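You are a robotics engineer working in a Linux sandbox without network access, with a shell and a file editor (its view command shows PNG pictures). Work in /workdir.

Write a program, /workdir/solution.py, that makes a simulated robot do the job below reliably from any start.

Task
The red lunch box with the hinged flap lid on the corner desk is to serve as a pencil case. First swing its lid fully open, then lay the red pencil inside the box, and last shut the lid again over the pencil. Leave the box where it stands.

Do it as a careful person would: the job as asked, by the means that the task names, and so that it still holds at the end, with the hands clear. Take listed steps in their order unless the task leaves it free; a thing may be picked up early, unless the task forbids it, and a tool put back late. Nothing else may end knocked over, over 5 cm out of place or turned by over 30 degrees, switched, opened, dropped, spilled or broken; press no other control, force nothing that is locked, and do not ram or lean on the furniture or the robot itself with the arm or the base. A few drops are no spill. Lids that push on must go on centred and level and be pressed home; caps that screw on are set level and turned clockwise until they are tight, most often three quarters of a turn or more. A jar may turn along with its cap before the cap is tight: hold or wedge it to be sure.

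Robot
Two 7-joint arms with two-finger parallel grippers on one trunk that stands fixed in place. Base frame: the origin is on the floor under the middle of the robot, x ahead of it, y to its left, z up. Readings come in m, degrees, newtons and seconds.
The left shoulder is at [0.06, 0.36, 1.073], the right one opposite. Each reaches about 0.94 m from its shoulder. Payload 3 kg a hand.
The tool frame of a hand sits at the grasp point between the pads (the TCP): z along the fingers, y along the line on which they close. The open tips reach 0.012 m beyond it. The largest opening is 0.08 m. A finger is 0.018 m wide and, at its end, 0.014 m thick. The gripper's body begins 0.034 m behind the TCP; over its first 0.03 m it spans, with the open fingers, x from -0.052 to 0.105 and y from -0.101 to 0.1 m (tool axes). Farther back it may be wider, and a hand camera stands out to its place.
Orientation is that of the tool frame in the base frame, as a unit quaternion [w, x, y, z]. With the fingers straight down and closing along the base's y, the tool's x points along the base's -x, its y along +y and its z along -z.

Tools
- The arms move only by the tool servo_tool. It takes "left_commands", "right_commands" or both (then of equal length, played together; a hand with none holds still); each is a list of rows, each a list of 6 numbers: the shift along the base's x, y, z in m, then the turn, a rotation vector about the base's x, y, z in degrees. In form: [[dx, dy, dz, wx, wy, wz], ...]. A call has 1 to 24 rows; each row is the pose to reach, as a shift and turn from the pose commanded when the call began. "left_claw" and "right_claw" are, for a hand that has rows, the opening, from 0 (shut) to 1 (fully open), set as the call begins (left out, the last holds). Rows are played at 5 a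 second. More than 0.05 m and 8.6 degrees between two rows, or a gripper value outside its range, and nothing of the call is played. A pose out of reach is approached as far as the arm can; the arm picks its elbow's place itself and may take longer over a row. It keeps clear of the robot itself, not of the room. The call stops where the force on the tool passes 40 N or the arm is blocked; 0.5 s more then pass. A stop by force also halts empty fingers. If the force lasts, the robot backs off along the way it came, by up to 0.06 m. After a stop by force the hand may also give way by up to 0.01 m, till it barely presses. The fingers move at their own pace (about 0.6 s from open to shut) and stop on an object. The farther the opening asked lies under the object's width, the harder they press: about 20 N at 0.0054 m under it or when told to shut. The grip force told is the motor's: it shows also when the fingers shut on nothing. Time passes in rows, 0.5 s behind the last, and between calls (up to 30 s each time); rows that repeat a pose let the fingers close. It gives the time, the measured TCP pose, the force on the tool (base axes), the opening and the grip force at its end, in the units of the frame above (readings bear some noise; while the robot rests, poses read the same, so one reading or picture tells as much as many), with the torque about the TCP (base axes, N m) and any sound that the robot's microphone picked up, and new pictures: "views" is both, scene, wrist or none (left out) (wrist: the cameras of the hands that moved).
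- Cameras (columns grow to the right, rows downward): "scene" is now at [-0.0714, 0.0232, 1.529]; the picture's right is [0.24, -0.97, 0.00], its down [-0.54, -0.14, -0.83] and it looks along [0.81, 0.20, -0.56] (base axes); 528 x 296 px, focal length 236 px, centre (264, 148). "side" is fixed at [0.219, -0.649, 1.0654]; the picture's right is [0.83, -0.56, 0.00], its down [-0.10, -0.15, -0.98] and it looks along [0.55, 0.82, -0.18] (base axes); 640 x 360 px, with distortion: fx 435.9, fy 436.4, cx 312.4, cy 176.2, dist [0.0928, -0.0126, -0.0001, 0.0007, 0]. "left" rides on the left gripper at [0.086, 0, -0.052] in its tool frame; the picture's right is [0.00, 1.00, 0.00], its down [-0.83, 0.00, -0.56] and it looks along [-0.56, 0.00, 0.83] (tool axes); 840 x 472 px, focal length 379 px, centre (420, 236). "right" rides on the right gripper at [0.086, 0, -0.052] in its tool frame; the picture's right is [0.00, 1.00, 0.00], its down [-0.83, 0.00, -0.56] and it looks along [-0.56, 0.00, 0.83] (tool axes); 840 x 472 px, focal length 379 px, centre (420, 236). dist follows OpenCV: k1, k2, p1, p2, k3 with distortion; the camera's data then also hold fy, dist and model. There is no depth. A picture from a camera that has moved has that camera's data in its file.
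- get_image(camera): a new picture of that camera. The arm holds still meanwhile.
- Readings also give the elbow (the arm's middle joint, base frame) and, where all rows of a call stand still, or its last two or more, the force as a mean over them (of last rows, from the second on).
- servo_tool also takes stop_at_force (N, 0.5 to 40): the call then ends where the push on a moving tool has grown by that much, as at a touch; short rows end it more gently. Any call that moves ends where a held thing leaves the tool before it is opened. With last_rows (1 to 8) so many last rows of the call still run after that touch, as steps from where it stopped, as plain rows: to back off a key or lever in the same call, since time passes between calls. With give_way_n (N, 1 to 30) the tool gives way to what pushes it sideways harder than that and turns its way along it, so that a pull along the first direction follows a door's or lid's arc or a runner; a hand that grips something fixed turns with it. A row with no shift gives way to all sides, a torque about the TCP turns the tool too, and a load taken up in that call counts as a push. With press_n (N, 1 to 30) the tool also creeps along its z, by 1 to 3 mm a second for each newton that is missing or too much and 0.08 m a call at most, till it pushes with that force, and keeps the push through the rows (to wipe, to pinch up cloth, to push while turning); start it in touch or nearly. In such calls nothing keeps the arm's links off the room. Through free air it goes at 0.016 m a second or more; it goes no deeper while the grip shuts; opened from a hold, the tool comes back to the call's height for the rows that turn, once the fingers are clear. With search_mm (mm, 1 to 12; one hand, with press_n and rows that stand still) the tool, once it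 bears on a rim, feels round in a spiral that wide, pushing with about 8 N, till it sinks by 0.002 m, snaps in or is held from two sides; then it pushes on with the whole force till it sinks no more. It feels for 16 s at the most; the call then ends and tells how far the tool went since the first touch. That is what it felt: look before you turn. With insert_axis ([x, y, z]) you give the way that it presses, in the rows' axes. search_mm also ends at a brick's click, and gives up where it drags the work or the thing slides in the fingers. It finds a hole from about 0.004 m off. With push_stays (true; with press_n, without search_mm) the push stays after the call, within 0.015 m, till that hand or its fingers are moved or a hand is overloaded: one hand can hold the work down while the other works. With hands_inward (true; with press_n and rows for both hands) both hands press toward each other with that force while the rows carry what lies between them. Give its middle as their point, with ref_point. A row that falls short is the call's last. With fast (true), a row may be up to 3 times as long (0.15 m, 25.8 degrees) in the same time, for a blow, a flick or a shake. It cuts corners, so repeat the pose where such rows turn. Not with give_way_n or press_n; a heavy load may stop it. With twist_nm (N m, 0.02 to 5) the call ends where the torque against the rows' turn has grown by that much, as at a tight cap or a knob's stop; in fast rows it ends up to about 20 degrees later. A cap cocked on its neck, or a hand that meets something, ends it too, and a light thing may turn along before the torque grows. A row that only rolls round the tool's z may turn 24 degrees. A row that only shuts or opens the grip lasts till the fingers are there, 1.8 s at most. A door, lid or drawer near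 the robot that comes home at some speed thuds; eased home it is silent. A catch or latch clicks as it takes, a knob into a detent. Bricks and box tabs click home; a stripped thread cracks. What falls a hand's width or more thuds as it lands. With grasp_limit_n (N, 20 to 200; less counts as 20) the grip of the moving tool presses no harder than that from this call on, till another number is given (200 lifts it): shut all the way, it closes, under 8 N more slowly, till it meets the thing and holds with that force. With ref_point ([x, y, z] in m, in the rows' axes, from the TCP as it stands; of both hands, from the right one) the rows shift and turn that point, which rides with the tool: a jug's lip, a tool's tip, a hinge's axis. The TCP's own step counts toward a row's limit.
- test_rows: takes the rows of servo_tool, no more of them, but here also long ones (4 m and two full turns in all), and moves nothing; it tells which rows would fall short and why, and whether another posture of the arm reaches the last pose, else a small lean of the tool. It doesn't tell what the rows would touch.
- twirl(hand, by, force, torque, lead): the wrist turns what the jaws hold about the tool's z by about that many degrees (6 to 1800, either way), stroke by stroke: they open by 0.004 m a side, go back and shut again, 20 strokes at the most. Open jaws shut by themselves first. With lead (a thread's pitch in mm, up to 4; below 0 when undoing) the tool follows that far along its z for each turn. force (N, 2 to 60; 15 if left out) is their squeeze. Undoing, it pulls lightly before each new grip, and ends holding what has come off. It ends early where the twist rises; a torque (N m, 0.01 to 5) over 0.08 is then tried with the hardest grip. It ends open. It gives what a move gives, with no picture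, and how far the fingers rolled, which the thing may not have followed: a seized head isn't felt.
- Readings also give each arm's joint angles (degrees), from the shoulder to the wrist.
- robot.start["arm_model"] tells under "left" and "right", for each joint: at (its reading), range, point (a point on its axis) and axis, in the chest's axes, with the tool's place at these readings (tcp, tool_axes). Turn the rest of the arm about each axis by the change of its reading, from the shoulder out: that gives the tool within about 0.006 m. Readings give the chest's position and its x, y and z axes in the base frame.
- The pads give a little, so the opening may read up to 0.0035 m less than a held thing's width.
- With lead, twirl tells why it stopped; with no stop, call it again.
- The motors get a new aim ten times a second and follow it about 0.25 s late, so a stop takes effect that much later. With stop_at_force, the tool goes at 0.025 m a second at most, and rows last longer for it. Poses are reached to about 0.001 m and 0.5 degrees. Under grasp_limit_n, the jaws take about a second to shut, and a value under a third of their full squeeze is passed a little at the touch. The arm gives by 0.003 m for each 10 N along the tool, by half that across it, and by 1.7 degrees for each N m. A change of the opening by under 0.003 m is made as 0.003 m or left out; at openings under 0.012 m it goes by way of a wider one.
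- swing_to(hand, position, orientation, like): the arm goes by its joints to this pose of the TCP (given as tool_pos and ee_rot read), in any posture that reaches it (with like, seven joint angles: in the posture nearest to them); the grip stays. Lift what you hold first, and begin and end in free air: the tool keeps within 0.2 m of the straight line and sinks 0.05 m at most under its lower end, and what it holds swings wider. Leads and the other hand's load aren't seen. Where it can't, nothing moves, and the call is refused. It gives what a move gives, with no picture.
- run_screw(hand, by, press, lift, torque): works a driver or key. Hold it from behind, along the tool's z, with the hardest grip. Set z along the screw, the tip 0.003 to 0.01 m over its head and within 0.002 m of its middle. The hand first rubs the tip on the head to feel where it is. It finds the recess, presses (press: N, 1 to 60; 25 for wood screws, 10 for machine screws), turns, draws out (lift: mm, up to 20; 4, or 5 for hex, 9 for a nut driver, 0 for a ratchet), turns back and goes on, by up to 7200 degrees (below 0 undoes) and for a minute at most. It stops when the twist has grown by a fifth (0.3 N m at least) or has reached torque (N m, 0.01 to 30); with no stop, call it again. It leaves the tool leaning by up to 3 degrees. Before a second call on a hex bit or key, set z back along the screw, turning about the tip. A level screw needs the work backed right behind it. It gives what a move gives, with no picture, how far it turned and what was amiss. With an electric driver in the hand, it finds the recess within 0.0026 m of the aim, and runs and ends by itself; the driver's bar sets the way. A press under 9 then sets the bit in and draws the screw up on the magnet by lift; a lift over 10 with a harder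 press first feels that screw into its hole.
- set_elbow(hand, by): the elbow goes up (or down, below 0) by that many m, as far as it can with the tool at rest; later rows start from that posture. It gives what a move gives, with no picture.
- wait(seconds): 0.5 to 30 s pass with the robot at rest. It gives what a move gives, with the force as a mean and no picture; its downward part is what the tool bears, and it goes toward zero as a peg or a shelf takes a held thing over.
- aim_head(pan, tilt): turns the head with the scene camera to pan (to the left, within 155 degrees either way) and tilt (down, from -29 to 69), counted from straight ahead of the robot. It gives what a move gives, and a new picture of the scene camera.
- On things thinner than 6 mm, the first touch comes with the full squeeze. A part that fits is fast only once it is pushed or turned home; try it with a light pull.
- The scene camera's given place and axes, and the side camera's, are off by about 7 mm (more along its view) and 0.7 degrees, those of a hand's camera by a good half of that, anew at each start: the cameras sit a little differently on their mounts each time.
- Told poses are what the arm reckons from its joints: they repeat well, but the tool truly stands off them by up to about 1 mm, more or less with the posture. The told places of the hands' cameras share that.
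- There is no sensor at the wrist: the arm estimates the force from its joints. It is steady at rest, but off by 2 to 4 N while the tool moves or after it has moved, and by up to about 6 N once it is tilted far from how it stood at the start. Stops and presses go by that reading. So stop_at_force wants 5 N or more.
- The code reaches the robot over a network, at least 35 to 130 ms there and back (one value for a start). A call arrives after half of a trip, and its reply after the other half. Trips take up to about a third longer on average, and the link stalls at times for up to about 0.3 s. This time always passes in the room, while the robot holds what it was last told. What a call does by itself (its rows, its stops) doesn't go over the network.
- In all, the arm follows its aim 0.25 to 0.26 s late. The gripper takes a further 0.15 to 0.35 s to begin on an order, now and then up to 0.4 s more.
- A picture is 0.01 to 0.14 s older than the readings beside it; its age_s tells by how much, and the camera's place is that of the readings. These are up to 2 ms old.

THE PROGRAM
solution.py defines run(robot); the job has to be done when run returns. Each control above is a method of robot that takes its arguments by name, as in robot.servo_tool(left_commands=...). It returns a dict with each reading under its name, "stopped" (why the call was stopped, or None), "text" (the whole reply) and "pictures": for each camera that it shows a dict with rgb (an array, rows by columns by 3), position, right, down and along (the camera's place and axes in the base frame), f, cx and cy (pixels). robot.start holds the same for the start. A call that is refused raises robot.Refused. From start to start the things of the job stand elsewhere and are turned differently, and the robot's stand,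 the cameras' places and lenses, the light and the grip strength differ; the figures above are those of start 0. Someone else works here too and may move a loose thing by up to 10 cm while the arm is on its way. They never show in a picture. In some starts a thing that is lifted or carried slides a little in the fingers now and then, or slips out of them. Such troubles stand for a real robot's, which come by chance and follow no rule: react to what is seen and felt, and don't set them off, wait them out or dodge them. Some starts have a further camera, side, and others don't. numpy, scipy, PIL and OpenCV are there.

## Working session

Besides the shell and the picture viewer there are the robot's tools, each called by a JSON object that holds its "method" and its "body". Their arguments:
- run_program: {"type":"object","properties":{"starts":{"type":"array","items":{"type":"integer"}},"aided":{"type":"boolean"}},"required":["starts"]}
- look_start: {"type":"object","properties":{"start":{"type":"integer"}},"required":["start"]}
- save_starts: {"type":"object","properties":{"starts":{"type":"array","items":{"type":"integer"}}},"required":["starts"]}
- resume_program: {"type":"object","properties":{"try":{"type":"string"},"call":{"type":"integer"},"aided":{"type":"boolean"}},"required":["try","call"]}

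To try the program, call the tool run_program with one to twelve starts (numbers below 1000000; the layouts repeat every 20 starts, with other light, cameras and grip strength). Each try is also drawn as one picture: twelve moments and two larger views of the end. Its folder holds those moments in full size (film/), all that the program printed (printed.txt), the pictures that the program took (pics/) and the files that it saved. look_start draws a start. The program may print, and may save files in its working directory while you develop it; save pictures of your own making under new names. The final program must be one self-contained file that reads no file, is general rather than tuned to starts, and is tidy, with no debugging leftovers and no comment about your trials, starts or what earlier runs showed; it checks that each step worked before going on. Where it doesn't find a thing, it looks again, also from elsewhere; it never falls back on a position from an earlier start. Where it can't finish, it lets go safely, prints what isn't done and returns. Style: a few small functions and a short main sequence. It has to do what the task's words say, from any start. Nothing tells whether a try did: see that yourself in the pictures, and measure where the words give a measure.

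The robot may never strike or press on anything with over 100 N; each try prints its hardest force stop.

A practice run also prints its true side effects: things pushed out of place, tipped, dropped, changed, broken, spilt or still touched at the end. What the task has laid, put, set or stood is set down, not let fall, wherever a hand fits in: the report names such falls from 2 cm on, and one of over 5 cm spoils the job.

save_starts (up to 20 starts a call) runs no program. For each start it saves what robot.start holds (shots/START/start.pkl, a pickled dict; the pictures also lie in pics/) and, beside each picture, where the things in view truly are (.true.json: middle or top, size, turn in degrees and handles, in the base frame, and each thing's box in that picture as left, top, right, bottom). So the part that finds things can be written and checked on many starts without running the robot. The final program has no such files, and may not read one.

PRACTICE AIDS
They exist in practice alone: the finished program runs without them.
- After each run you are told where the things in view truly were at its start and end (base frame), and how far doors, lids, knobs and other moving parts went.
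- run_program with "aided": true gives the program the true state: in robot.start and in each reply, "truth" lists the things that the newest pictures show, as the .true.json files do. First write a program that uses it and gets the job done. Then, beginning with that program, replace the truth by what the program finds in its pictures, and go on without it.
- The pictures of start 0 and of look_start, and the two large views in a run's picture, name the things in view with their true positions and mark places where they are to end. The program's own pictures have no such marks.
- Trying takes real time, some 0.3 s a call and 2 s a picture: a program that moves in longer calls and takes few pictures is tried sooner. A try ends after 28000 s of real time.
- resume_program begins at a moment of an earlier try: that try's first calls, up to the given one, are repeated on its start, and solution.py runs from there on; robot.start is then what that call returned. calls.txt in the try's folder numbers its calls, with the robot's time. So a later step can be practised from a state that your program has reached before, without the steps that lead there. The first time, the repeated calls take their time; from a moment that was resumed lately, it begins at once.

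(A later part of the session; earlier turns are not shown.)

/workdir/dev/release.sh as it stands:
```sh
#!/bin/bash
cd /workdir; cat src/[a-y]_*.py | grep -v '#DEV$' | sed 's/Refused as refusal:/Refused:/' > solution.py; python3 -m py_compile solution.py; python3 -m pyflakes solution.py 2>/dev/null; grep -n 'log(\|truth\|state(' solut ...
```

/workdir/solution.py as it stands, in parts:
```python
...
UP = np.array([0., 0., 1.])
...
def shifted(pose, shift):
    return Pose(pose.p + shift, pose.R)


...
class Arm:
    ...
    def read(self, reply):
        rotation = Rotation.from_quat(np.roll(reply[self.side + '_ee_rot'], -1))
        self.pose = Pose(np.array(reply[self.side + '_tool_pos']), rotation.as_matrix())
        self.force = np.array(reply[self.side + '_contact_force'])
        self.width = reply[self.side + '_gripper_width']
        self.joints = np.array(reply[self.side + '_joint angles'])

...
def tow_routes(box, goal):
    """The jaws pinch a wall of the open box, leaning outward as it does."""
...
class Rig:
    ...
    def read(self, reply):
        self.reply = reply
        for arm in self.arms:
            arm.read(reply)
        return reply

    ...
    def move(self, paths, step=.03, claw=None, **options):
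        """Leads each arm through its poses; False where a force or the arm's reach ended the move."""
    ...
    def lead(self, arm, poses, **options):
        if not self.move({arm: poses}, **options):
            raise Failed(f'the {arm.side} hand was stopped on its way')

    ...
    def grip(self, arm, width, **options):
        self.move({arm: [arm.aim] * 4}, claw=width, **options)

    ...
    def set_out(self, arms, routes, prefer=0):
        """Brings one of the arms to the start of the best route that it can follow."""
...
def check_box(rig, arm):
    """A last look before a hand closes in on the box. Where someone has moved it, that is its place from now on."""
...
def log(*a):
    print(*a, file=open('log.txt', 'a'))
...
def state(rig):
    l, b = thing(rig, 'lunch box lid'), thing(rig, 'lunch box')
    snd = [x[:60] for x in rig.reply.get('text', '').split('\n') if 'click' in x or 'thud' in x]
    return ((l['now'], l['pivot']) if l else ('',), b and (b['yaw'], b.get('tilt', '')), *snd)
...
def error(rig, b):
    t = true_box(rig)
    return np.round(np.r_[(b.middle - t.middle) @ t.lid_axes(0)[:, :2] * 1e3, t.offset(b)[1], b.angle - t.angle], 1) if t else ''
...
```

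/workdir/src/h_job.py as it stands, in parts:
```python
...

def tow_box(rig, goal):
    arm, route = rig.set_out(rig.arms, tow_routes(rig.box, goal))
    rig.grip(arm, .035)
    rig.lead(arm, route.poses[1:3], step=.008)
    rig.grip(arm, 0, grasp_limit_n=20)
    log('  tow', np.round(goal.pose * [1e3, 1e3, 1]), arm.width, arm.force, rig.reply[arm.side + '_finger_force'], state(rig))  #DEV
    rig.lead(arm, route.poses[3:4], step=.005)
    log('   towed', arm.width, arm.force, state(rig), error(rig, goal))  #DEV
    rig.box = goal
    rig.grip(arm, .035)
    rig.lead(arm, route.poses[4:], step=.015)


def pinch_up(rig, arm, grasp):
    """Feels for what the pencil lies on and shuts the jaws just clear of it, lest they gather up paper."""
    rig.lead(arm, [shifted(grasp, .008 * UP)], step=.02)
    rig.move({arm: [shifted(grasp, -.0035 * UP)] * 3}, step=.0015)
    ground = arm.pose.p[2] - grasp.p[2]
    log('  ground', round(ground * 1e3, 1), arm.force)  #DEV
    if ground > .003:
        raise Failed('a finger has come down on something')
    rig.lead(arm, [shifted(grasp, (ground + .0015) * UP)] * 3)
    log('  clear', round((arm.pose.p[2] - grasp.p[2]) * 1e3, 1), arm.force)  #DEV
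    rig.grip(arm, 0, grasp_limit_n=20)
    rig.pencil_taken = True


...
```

```bash
cd /workdir; python3 - <<'E'
s=open('src/h_job.py').read()
i=s.index('def tow_box'); j=s.index('def pinch_up')
s=s[:i]+'''def tow_box(rig, goal):
    """Takes the open box along by one of its walls."""
    arm, route = rig.set_out(rig.arms, tow_routes(rig.box, goal))
    rig.grip(arm, .035)
    check_box(rig, arm)
    rig.lead(arm, route.poses[1:3], step=.008)
    rig.grip(arm, 0, grasp_limit_n=20)
    if .001 < arm.width < .008 and rig.move({arm: route.poses[3:4]}, step=.005):
        rig.box = goal
    log('  tow', arm.width, arm.force, state(rig), error(rig, goal))  #DEV
    rig.grip(arm, .035)
    rig.lead(arm, [shifted(arm.aim, .09 * UP)], step=.015)


'''+s[j:]
open('src/h_job.py','w').write(s)
E
bash dev/release.sh; awk 'length>130' solution.py; cp solution.py dev/release_6.py; diff dev/release_5.py dev/release_6.py
```

```text
1033 solution.py
382a383,391
> def shift_route(box, goal, first, cost):
>     """Comes down to a hold on the box, takes it to the goal and rises again."""
>     spin = turn(UP, box.offset(goal)[1])
>     last = Pose(goal.middle + spin @ (first.p - box.middle), spin @ first.R)
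>     heights = (.09, .014 if box.angle < 10 else .03, 0)
>     poses = [shifted(first, height * UP) for height in heights] + [shifted(last, height * UP) for height in heights[::-1]]
>     return Route(poses, [box.angle] * 6, cost)
> 
> 
384,387c393,394
<     """The tips of the spread fingers rest on the lid, or on the floor of the open box, and take the box along."""
<     back, height, width, slope = (0, .0725 + 4e-4 * box.angle, .08, box.angle) if box.angle < 10 else (.02, .002, .03, 0)
<     spots = [place.middle - back * place.front + height * UP for place in (box, goal)]
<     toward, routes = unit(box.middle * [1, 1, 0]), []
---
>     """The tips of the spread fingers rest on the lid."""
>     spot, toward, routes = box.middle + (.0725 + 4e-4 * box.angle) * UP, unit(box.middle * [1, 1, 0]), []
389,393c396,408
<         R = lean(-box.front, slope) @ turn(UP, yaw) @ lean(-toward, slant) @ frame(-UP, flip * toward)
<         first, last = tip_down(spots[0], R), tip_down(spots[1], turn(UP, box.offset(goal)[1]) @ R)
<         poses = [shifted(first, height * UP) for height in (.09, .014, 0)]
<         poses += [shifted(last, height * UP) for height in (0, .014, .09)]
<         routes.append(Route(poses, [box.angle] * 6, slant * 4e-4 + abs(yaw) * 1e-4, widths=[width]))
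---
>         R = lean(-box.front, box.angle) @ turn(UP, yaw) @ lean(-toward, slant) @ frame(-UP, flip * toward)
>         routes.append(shift_route(box, goal, tip_down(spot, R), slant * 4e-4 + abs(yaw) * 1e-4))
>     return routes
> 
> 
> def tow_routes(box, goal):
>     """The jaws pinch a wall of the open box, leaning outward as it does."""
>     walls = [(.02 * box.front + .1015 * end, end) for end in (box.side, -box.side)]
>     walls += [(.0658 * box.front + .052 * end, box.front) for end in (box.side, -box.side)]
>     routes = []
>     for (spot, outward), flip, slant in product(walls, (1, -1), (0, -20, 20, -35, 35)):
>         R = lean(outward, 6) @ turn(outward, slant) @ frame(-UP, flip * np.cross(UP, outward))
>         routes.append(shift_route(box, goal, Pose(box.middle + spot + .039 * UP, R), abs(slant) * 2e-4))
397,398c412,413
< def stands(home, box, shoulder):
<     """The box in its own place, then ever farther from it: drawn toward the shoulder, shifted to the left, turned if shut."""
---
> def stands(home, angle, shoulder):
>     """The box in its own place, then ever farther from it: drawn toward the shoulder, shifted to the left, turned."""
401,402c416
<     return [Box(*(home.pose[:2] + drawn * toward + [0, left]),
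<                 home.pose[2] + turned if box.angle < 10 else box.pose[2], box.angle) for drawn, left, turned in changes]
---
>     return [Box(*(home.pose + [*(drawn * toward + [0, left]), turned]), angle) for drawn, left, turned in changes]
571a586
>         self.slack = 50    # pixels by which the box may lie off its place in a hand's picture
749c764,765
<     if np.sum(outside(view, outline(view), last) > 50) > 25:
---
>     slack = rig.slack * max(1, .1 / last.distance(view['position'], last.angle))
>     if np.sum(outside(view, outline(view), last) > slack) > 25:
750a767,769
>         if last.near(rig.box, .004, 2):
>             rig.slack *= 2
>             raise Failed('the box seemed to have been moved')
865c884
<     rig.grip(arm, route.widths[0])
---
>     rig.grip(arm, .08)
875a895,907
> def tow_box(rig, goal):
>     """Takes the open box along by one of its walls."""
>     arm, route = rig.set_out(rig.arms, tow_routes(rig.box, goal))
>     rig.grip(arm, .035)
>     check_box(rig, arm)
>     rig.lead(arm, route.poses[1:3], step=.008)
>     rig.grip(arm, 0, grasp_limit_n=20)
>     if .001 < arm.width < .008 and rig.move({arm: route.poses[3:4]}, step=.005):
>         rig.box = goal
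>     rig.grip(arm, .035)
>     rig.lead(arm, [shifted(arm.aim, .09 * UP)], step=.015)
> 
> 
940c972
<         for stand in stands(rig.home, box, rig.arms[1].points[0]):
---
>         for stand in stands(rig.home, box.angle, rig.arms[1].points[0]):
946c978
<         slide_box(rig, best)
---
>         (slide_box if low else tow_box)(rig, best)
```

{"method": "run_program", "body": {"starts": [80017,81010,82003,83004,84015,85008,86001,87006,88012,89019]}}

```text
start 80017: the program ran to its end; ended at 578 s after 331 calls; force stops 2, the hardest at 40 N; side effects: none; picture: runs/135_start80017/film.png
truly, at the start (base frame, m): lunch box lid middle [0.837, -0.017, 0.797], turned to -0.0 degrees (shut 0.0, open 105.0); pencil middle [0.678, 0.291, 0.734], turned 18.0 degrees; circuit sketch middle [0.707, 0.214, 0.73], its own corners [[0.599, 0.232, 0.73], [0.681, 0.108, 0.73], [0.814, 0.196, 0.73], [0.733, 0.32, 0.73]], 100% lying open; memory card box middle [0.819, 0.381, 0.741], turned 20.0 degrees; coaster middle [0.819, 0.381, 0.732], turned 0.0 degrees
truly, at the end (base frame, m): lunch box lid middle [0.836, -0.017, 0.797], turned to -0.0 degrees (shut 0.0, open 105.0); pencil middle [0.839, 0.011, 0.738], turned 3.0 degrees; lunch box top [0.836, -0.02, 0.734], turned -179.0 degrees
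truly, parts that move: lunch box lid turns from 0 (shut) to 105 (open) degrees: -0 at the start, -0 to 105 on the way, -0 at the end; office chair seat turns from 0 (shut) to 360 (open) degrees: -0 at the start, -0 to -0 on the way, -0 at the end; silver first monitor turns from 0 (shut) to 25 (open) degrees: 0 at the start, 0 to 0 on the way, 0 at the end

start 81010: the program ran to its end; ended at 316 s after 174 calls; force stops 1, the hardest at 40 N; side effects: none; picture: runs/135_start81010/film.png
truly, at the start (base frame, m): lunch box lid middle [0.765, -0.197, 0.797], turned to -0.0 degrees (shut 0.0, open 105.0); pencil middle [0.764, 0.098, 0.734], turned -139.0 degrees; circuit sketch middle [0.707, 0.114, 0.73], its own corners [[0.599, 0.132, 0.73], [0.681, 0.008, 0.73], [0.814, 0.096, 0.73], [0.733, 0.22, 0.73]], 100% lying open
truly, at the end (base frame, m): lunch box lid middle [0.758, -0.196, 0.797], turned to -0.0 degrees (shut 0.0, open 105.0); pencil middle [0.764, -0.193, 0.738], turned 104.0 degrees; lunch box top [0.756, -0.198, 0.734], turned 135.0 degrees
truly, parts that move: lunch box lid turns from 0 (shut) to 105 (open) degrees: -0 at the start, -0 to 105 on the way, -0 at the end; office chair seat turns from 0 (shut) to 360 (open) degrees: -0 at the start, -0 to -0 on the way, -0 at the end

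start 82003: the program ran to its end; ended at 392 s after 217 calls; force stops 1, the hardest at 40 N; side effects: none; picture: runs/135_start82003/film.png
truly, at the start (base frame, m): lunch box lid middle [0.768, -0.049, 0.797], turned to -0.0 degrees (shut 0.0, open 105.0); pencil middle [0.788, 0.255, 0.734], turned -168.0 degrees; fleece wrap middle [0.87, -0.411, 0.79], its own corners [[1.167, -0.491, 0.765], [0.685, -0.137, 0.658], [0.789, -0.397, 0.42], [1.068, -0.533, 0.594]], 17% lying open; circuit sketch middle [0.707, 0.214, 0.73], its own corners [[0.599, 0.232, 0.73], [0.681, 0.108, 0.73], [0.814, 0.196, 0.73], [0.733, 0.32, 0.731]], 100% lying open
truly, at the end (base frame, m): lunch box lid middle [0.767, -0.049, 0.797], turned to -0.0 degrees (shut 0.0, open 105.0); pencil middle [0.782, -0.025, 0.738], turned 117.0 degrees
truly, parts that move: lunch box lid turns from 0 (shut) to 105 (open) degrees: -0 at the start, -0 to 105 on the way, -0 at the end; office chair seat turns from 0 (shut) to 360 (open) degrees: -0 at the start, -0 to -0 on the way, -0 at the end; silver first monitor turns from 0 (shut) to 25 (open) degrees: 0 at the start, 0 to 0 on the way, 0 at the end

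start 83004: the program ran to its end; ended at 378 s after 211 calls; force stops 0; side effects: none; picture: runs/135_start83004/film.png
truly, at the start (base frame, m): lunch box lid middle [0.786, -0.193, 0.797], turned to -0.0 degrees (shut 0.0, open 105.0); pencil middle [0.761, 0.075, 0.734], turned 92.0 degrees; circuit sketch middle [0.707, 0.064, 0.73], its own corners [[0.599, 0.082, 0.73], [0.681, -0.042, 0.73], [0.814, 0.046, 0.73], [0.733, 0.17, 0.731]], 100% lying open
truly, at the end (base frame, m): lunch box lid middle [0.786, -0.192, 0.797], turned to -0.0 degrees (shut 0.0, open 105.0); pencil middle [0.756, -0.199, 0.738], turned -76.0 degrees; lunch box top [0.789, -0.191, 0.734], turned -77.0 degrees
truly, parts that move: lunch box lid turns from 0 (shut) to 105 (open) degrees: -0 at the start, -0 to 105 on the way, -0 at the end; office chair seat turns from 0 (shut) to 360 (open) degrees: -0 at the start, -0 to -0 on the way, -0 at the end; silver first monitor turns from 0 (shut) to 25 (open) degrees: 0 at the start, 0 to 0 on the way, 0 at the end

start 84015: the program ran to its end; ended at 431 s after 239 calls; force stops 3, the hardest at 40 N; side effects: none; picture: runs/135_start84015/film.png
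truly, at the start (base frame, m): lunch box lid middle [0.709, -0.141, 0.797], turned to -0.0 degrees (shut 0.0, open 105.0); pencil middle [0.654, 0.193, 0.734], turned -94.0 degrees; lunch box middle [0.706, -0.142, 0.752], turned 109.0 degrees; timing sketch middle [0.712, -0.118, 0.73], its own corners [[0.691, -0.271, 0.73], [0.841, -0.202, 0.73], [0.732, 0.034, 0.73], [0.583, -0.034, 0.731]], 100% lying open; circuit sketch middle [0.657, 0.114, 0.73], its own corners [[0.549, 0.132, 0.73], [0.631, 0.008, 0.73], [0.764, 0.096, 0.73], [0.683, 0.22, 0.73]], 100% lying open
truly, at the end (base frame, m): lunch box lid middle [0.708, -0.141, 0.797], turned to -0.0 degrees (shut 0.0, open 105.0); pencil middle [0.714, -0.131, 0.738], turned -37.0 degrees; lunch box top [0.705, -0.142, 0.734], turned 111.0 degrees; circuit sketch middle [0.657, 0.114, 0.73], its own corners [[0.55, 0.133, 0.73], [0.631, 0.009, 0.73], [0.765, 0.096, 0.73], [0.684, 0.22, 0.73]], 100% lying open
truly, parts that move: lunch box lid turns from 0 (shut) to 105 (open) degrees: -0 at the start, -0 to 105 on the way, -0 at the end; office chair seat turns from 0 (shut) to 360 (open) degrees: -0 at the start, -0 to -0 on the way, -0 at the end; silver first monitor turns from 0 (shut) to 25 (open) degrees: 0 at the start, 0 to 0 on the way, 0 at the end

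start 85008: the program ran to its end; ended at 513 s after 284 calls; force stops 0; side effects: none; picture: runs/135_start85008/film.png
truly, at the start (base frame, m): lunch box lid middle [0.804, -0.136, 0.797], turned to -0.0 degrees (shut 0.0, open 105.0); pencil middle [0.783, 0.069, 0.734], turned 47.0 degrees; circuit sketch middle [0.757, 0.114, 0.73], its own corners [[0.649, 0.132, 0.73], [0.731, 0.008, 0.73], [0.864, 0.096, 0.73], [0.783, 0.22, 0.73]], 100% lying open; lunch box middle [0.806, -0.137, 0.752], turned -123.0 degrees
truly, at the end (base frame, m): lunch box lid middle [0.803, -0.136, 0.797], turned to -0.0 degrees (shut 0.0, open 105.0); pencil middle [0.78, -0.12, 0.738], turned 57.0 degrees; lunch box top [0.806, -0.138, 0.734], turned -123.0 degrees
truly, parts that move: lunch box lid turns from 0 (shut) to 105 (open) degrees: -0 at the start, -0 to 105 on the way, -0 at the end; office chair seat turns from 0 (shut) to 360 (open) degrees: -0 at the start, -0 to -0 on the way, -0 at the end; silver first monitor turns from 0 (shut) to 25 (open) degrees: 0 at the start, 0 to 0 on the way, 0 at the end

start 86001: the program ran to its end; ended at 369 s after 200 calls; force stops 0; side effects: none; picture: runs/135_start86001/film.png
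truly, at the start (base frame, m): lunch box lid middle [0.865, -0.106, 0.797], turned to -0.0 degrees (shut 0.0, open 105.0); pencil middle [0.752, 0.128, 0.734], turned -142.0 degrees; circuit sketch middle [0.757, 0.114, 0.73], its own corners [[0.649, 0.132, 0.731], [0.731, 0.008, 0.73], [0.864, 0.096, 0.73], [0.783, 0.22, 0.731]], 100% lying open
truly, at the end (base frame, m): lunch box lid middle [0.865, -0.105, 0.797], turned to -0.0 degrees (shut 0.0, open 105.0); pencil middle [0.86, -0.136, 0.738], turned 179.0 degrees
truly, parts that move: lunch box lid turns from 0 (shut) to 105 (open) degrees: -0 at the start, -0 to 105 on the way, -0 at the end; office chair seat turns from 0 (shut) to 360 (open) degrees: -0 at the start, -0 to -0 on the way, -0 at the end; silver first monitor turns from 0 (shut) to 25 (open) degrees: 0 at the start, 0 to 0 on the way, 0 at the end

start 87006: the program ran to its end; ended at 376 s after 204 calls; force stops 0; side effects: none; picture: runs/135_start87006/film.png
truly, at the start (base frame, m): lunch box lid middle [0.635, -0.111, 0.797], turned to -0.0 degrees (shut 0.0, open 105.0); pencil middle [0.602, 0.185, 0.734], turned 76.0 degrees; fleece wrap middle [0.77, -0.511, 0.79], its own corners [[1.067, -0.591, 0.765], [0.585, -0.237, 0.658], [0.689, -0.497, 0.42], [0.968, -0.633, 0.594]], 17% lying open; lunch box middle [0.638, -0.112, 0.752], turned -104.0 degrees; timing sketch middle [0.662, -0.118, 0.73], its own corners [[0.641, -0.271, 0.73], [0.791, -0.202, 0.73], [0.682, 0.034, 0.73], [0.533, -0.035, 0.731]], 100% lying open; pen middle [0.871, -0.25, 0.734], turned 0.0 degrees
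truly, at the end (base frame, m): lunch box lid middle [0.639, -0.112, 0.797], turned to -0.0 degrees (shut 0.0, open 105.0); pencil middle [0.601, -0.101, 0.738], turned 81.0 degrees; lunch box top [0.641, -0.113, 0.734], turned -101.0 degrees; circuit sketch middle [0.607, 0.113, 0.73], its own corners [[0.5, 0.132, 0.73], [0.581, 0.008, 0.73], [0.715, 0.095, 0.73], [0.634, 0.219, 0.73]], 100% lying open; lunch box middle [0.641, -0.113, 0.752], turned -101.0 degrees; timing sketch middle [0.663, -0.119, 0.73], its own corners [[0.646, -0.272, 0.73], [0.794, -0.2, 0.73], [0.681, 0.034, 0.73], [0.532, -0.038, 0.731]], 100% lying open
truly, parts that move: lunch box lid turns from 0 (shut) to 105 (open) degrees: -0 at the start, -0 to 105 on the way, -0 at the end; office chair seat turns from 0 (shut) to 360 (open) degrees: -0 at the start, -0 to -0 on the way, -0 at the end; silver first monitor turns from 0 (shut) to 25 (open) degrees: 0 at the start, 0 to 0 on the way, 0 at the end

start 88012: the program ran to its end; ended at 327 s after 176 calls; force stops 0; side effects: none; picture: runs/135_start88012/film.png
truly, at the start (base frame, m): lunch box lid middle [0.553, -0.216, 0.797], turned to -0.0 degrees (shut 0.0, open 105.0); pencil middle [0.619, 0.006, 0.734], turned 111.0 degrees; lunch box middle [0.554, -0.214, 0.752], turned -25.0 degrees; circuit sketch middle [0.557, 0.064, 0.73], its own corners [[0.449, 0.082, 0.73], [0.531, -0.042, 0.73], [0.664, 0.046, 0.73], [0.583, 0.17, 0.73]], 100% lying open
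truly, at the end (base frame, m): lunch box lid middle [0.558, -0.209, 0.797], turned to -0.0 degrees (shut 0.0, open 105.0); pencil middle [0.55, -0.233, 0.738], turned 151.0 degrees; lunch box middle [0.559, -0.207, 0.752], turned -27.0 degrees; circuit sketch middle [0.557, 0.064, 0.73], its own corners [[0.45, 0.082, 0.73], [0.531, -0.041, 0.73], [0.665, 0.046, 0.73], [0.583, 0.17, 0.73]], 100% lying open; timing sketch middle [0.62, -0.17, 0.73], its own corners [[0.595, -0.322, 0.73], [0.747, -0.257, 0.73], [0.646, -0.018, 0.73], [0.494, -0.082, 0.731]], 100% lying open; memory card box middle [0.669, 0.231, 0.741], turned 20.0 degrees; coaster middle [0.669, 0.231, 0.732], turned 0.0 degrees
truly, parts that move: lunch box lid turns from 0 (shut) to 105 (open) degrees: -0 at the start, -0 to 105 on the way, -0 at the end; office chair seat turns from 0 (shut) to 360 (open) degrees: -0 at the start, -0 to -0 on the way, -0 at the end; silver first monitor turns from 0 (shut) to 25 (open) degrees: 0 at the start, 0 to 0 on the way, 0 at the end

start 89019: the program ran to its end; ended at 409 s after 197 calls; force stops 0; side effects: none; picture: runs/135_start89019/film.png
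truly, at the start (base frame, m): lunch box lid middle [0.695, -0.105, 0.797], turned to -0.0 degrees (shut 0.0, open 105.0); pencil middle [0.551, 0.116, 0.734], turned -130.0 degrees; lunch box middle [0.698, -0.105, 0.752], turned -91.0 degrees; timing sketch middle [0.662, -0.068, 0.73], its own corners [[0.641, -0.221, 0.73], [0.791, -0.152, 0.73], [0.682, 0.084, 0.73], [0.532, 0.015, 0.731]], 100% lying open; circuit sketch middle [0.607, 0.164, 0.73], its own corners [[0.499, 0.182, 0.73], [0.581, 0.058, 0.73], [0.714, 0.146, 0.73], [0.633, 0.27, 0.73]], 100% lying open; fleece wrap middle [0.77, -0.461, 0.79], its own corners [[1.067, -0.541, 0.765], [0.585, -0.187, 0.658], [0.689, -0.447, 0.42], [0.968, -0.583, 0.594]], 17% lying open; memory card box middle [0.719, 0.331, 0.741], turned 20.0 degrees; coaster middle [0.719, 0.331, 0.732], turned 0.0 degrees
truly, at the end (base frame, m): lunch box lid middle [0.696, -0.105, 0.797], turned to -0.0 degrees (shut 0.0, open 105.0); pencil middle [0.67, -0.103, 0.738], turned -92.0 degrees; lunch box top [0.699, -0.105, 0.734], turned -91.0 degrees; circuit sketch middle [0.607, 0.164, 0.73], its own corners [[0.499, 0.182, 0.73], [0.58, 0.058, 0.73], [0.714, 0.146, 0.73], [0.633, 0.269, 0.73]], 100% lying open
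truly, parts that move: lunch box lid turns from 0 (shut) to 105 (open) degrees: -0 at the start, -0 to 105 on the way, -0 at the end; office chair seat turns from 0 (shut) to 360 (open) degrees: -0 at the start, -0 to -0 on the way, -0 at the end; silver first monitor turns from 0 (shut) to 25 (open) degrees: 0 at the start, 0 to 0 on the way, 0 at the end
```

```bash
cd /workdir; cmp solution.py dev/release_6.py && echo same; cat runs/135_*/printed.txt; grep -n 'open(\|pickle\|truth\|log(' solution.py
```

```text
same
945:def lid_is_open(rig):
992:    if lid_is_open(rig) and make_room(rig):
```

View /workdir/runs/135_start80017/film.png

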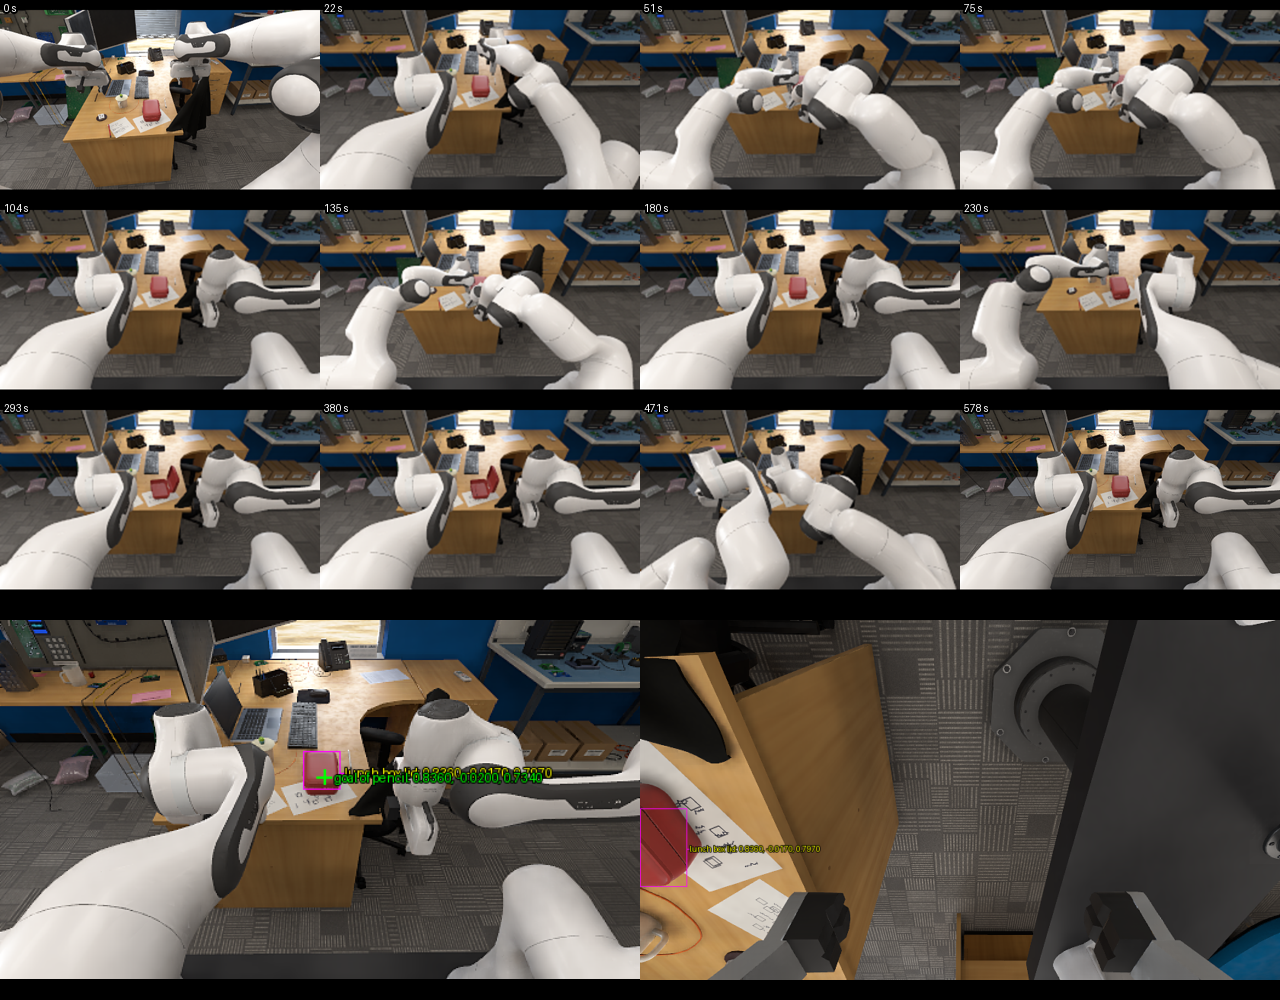

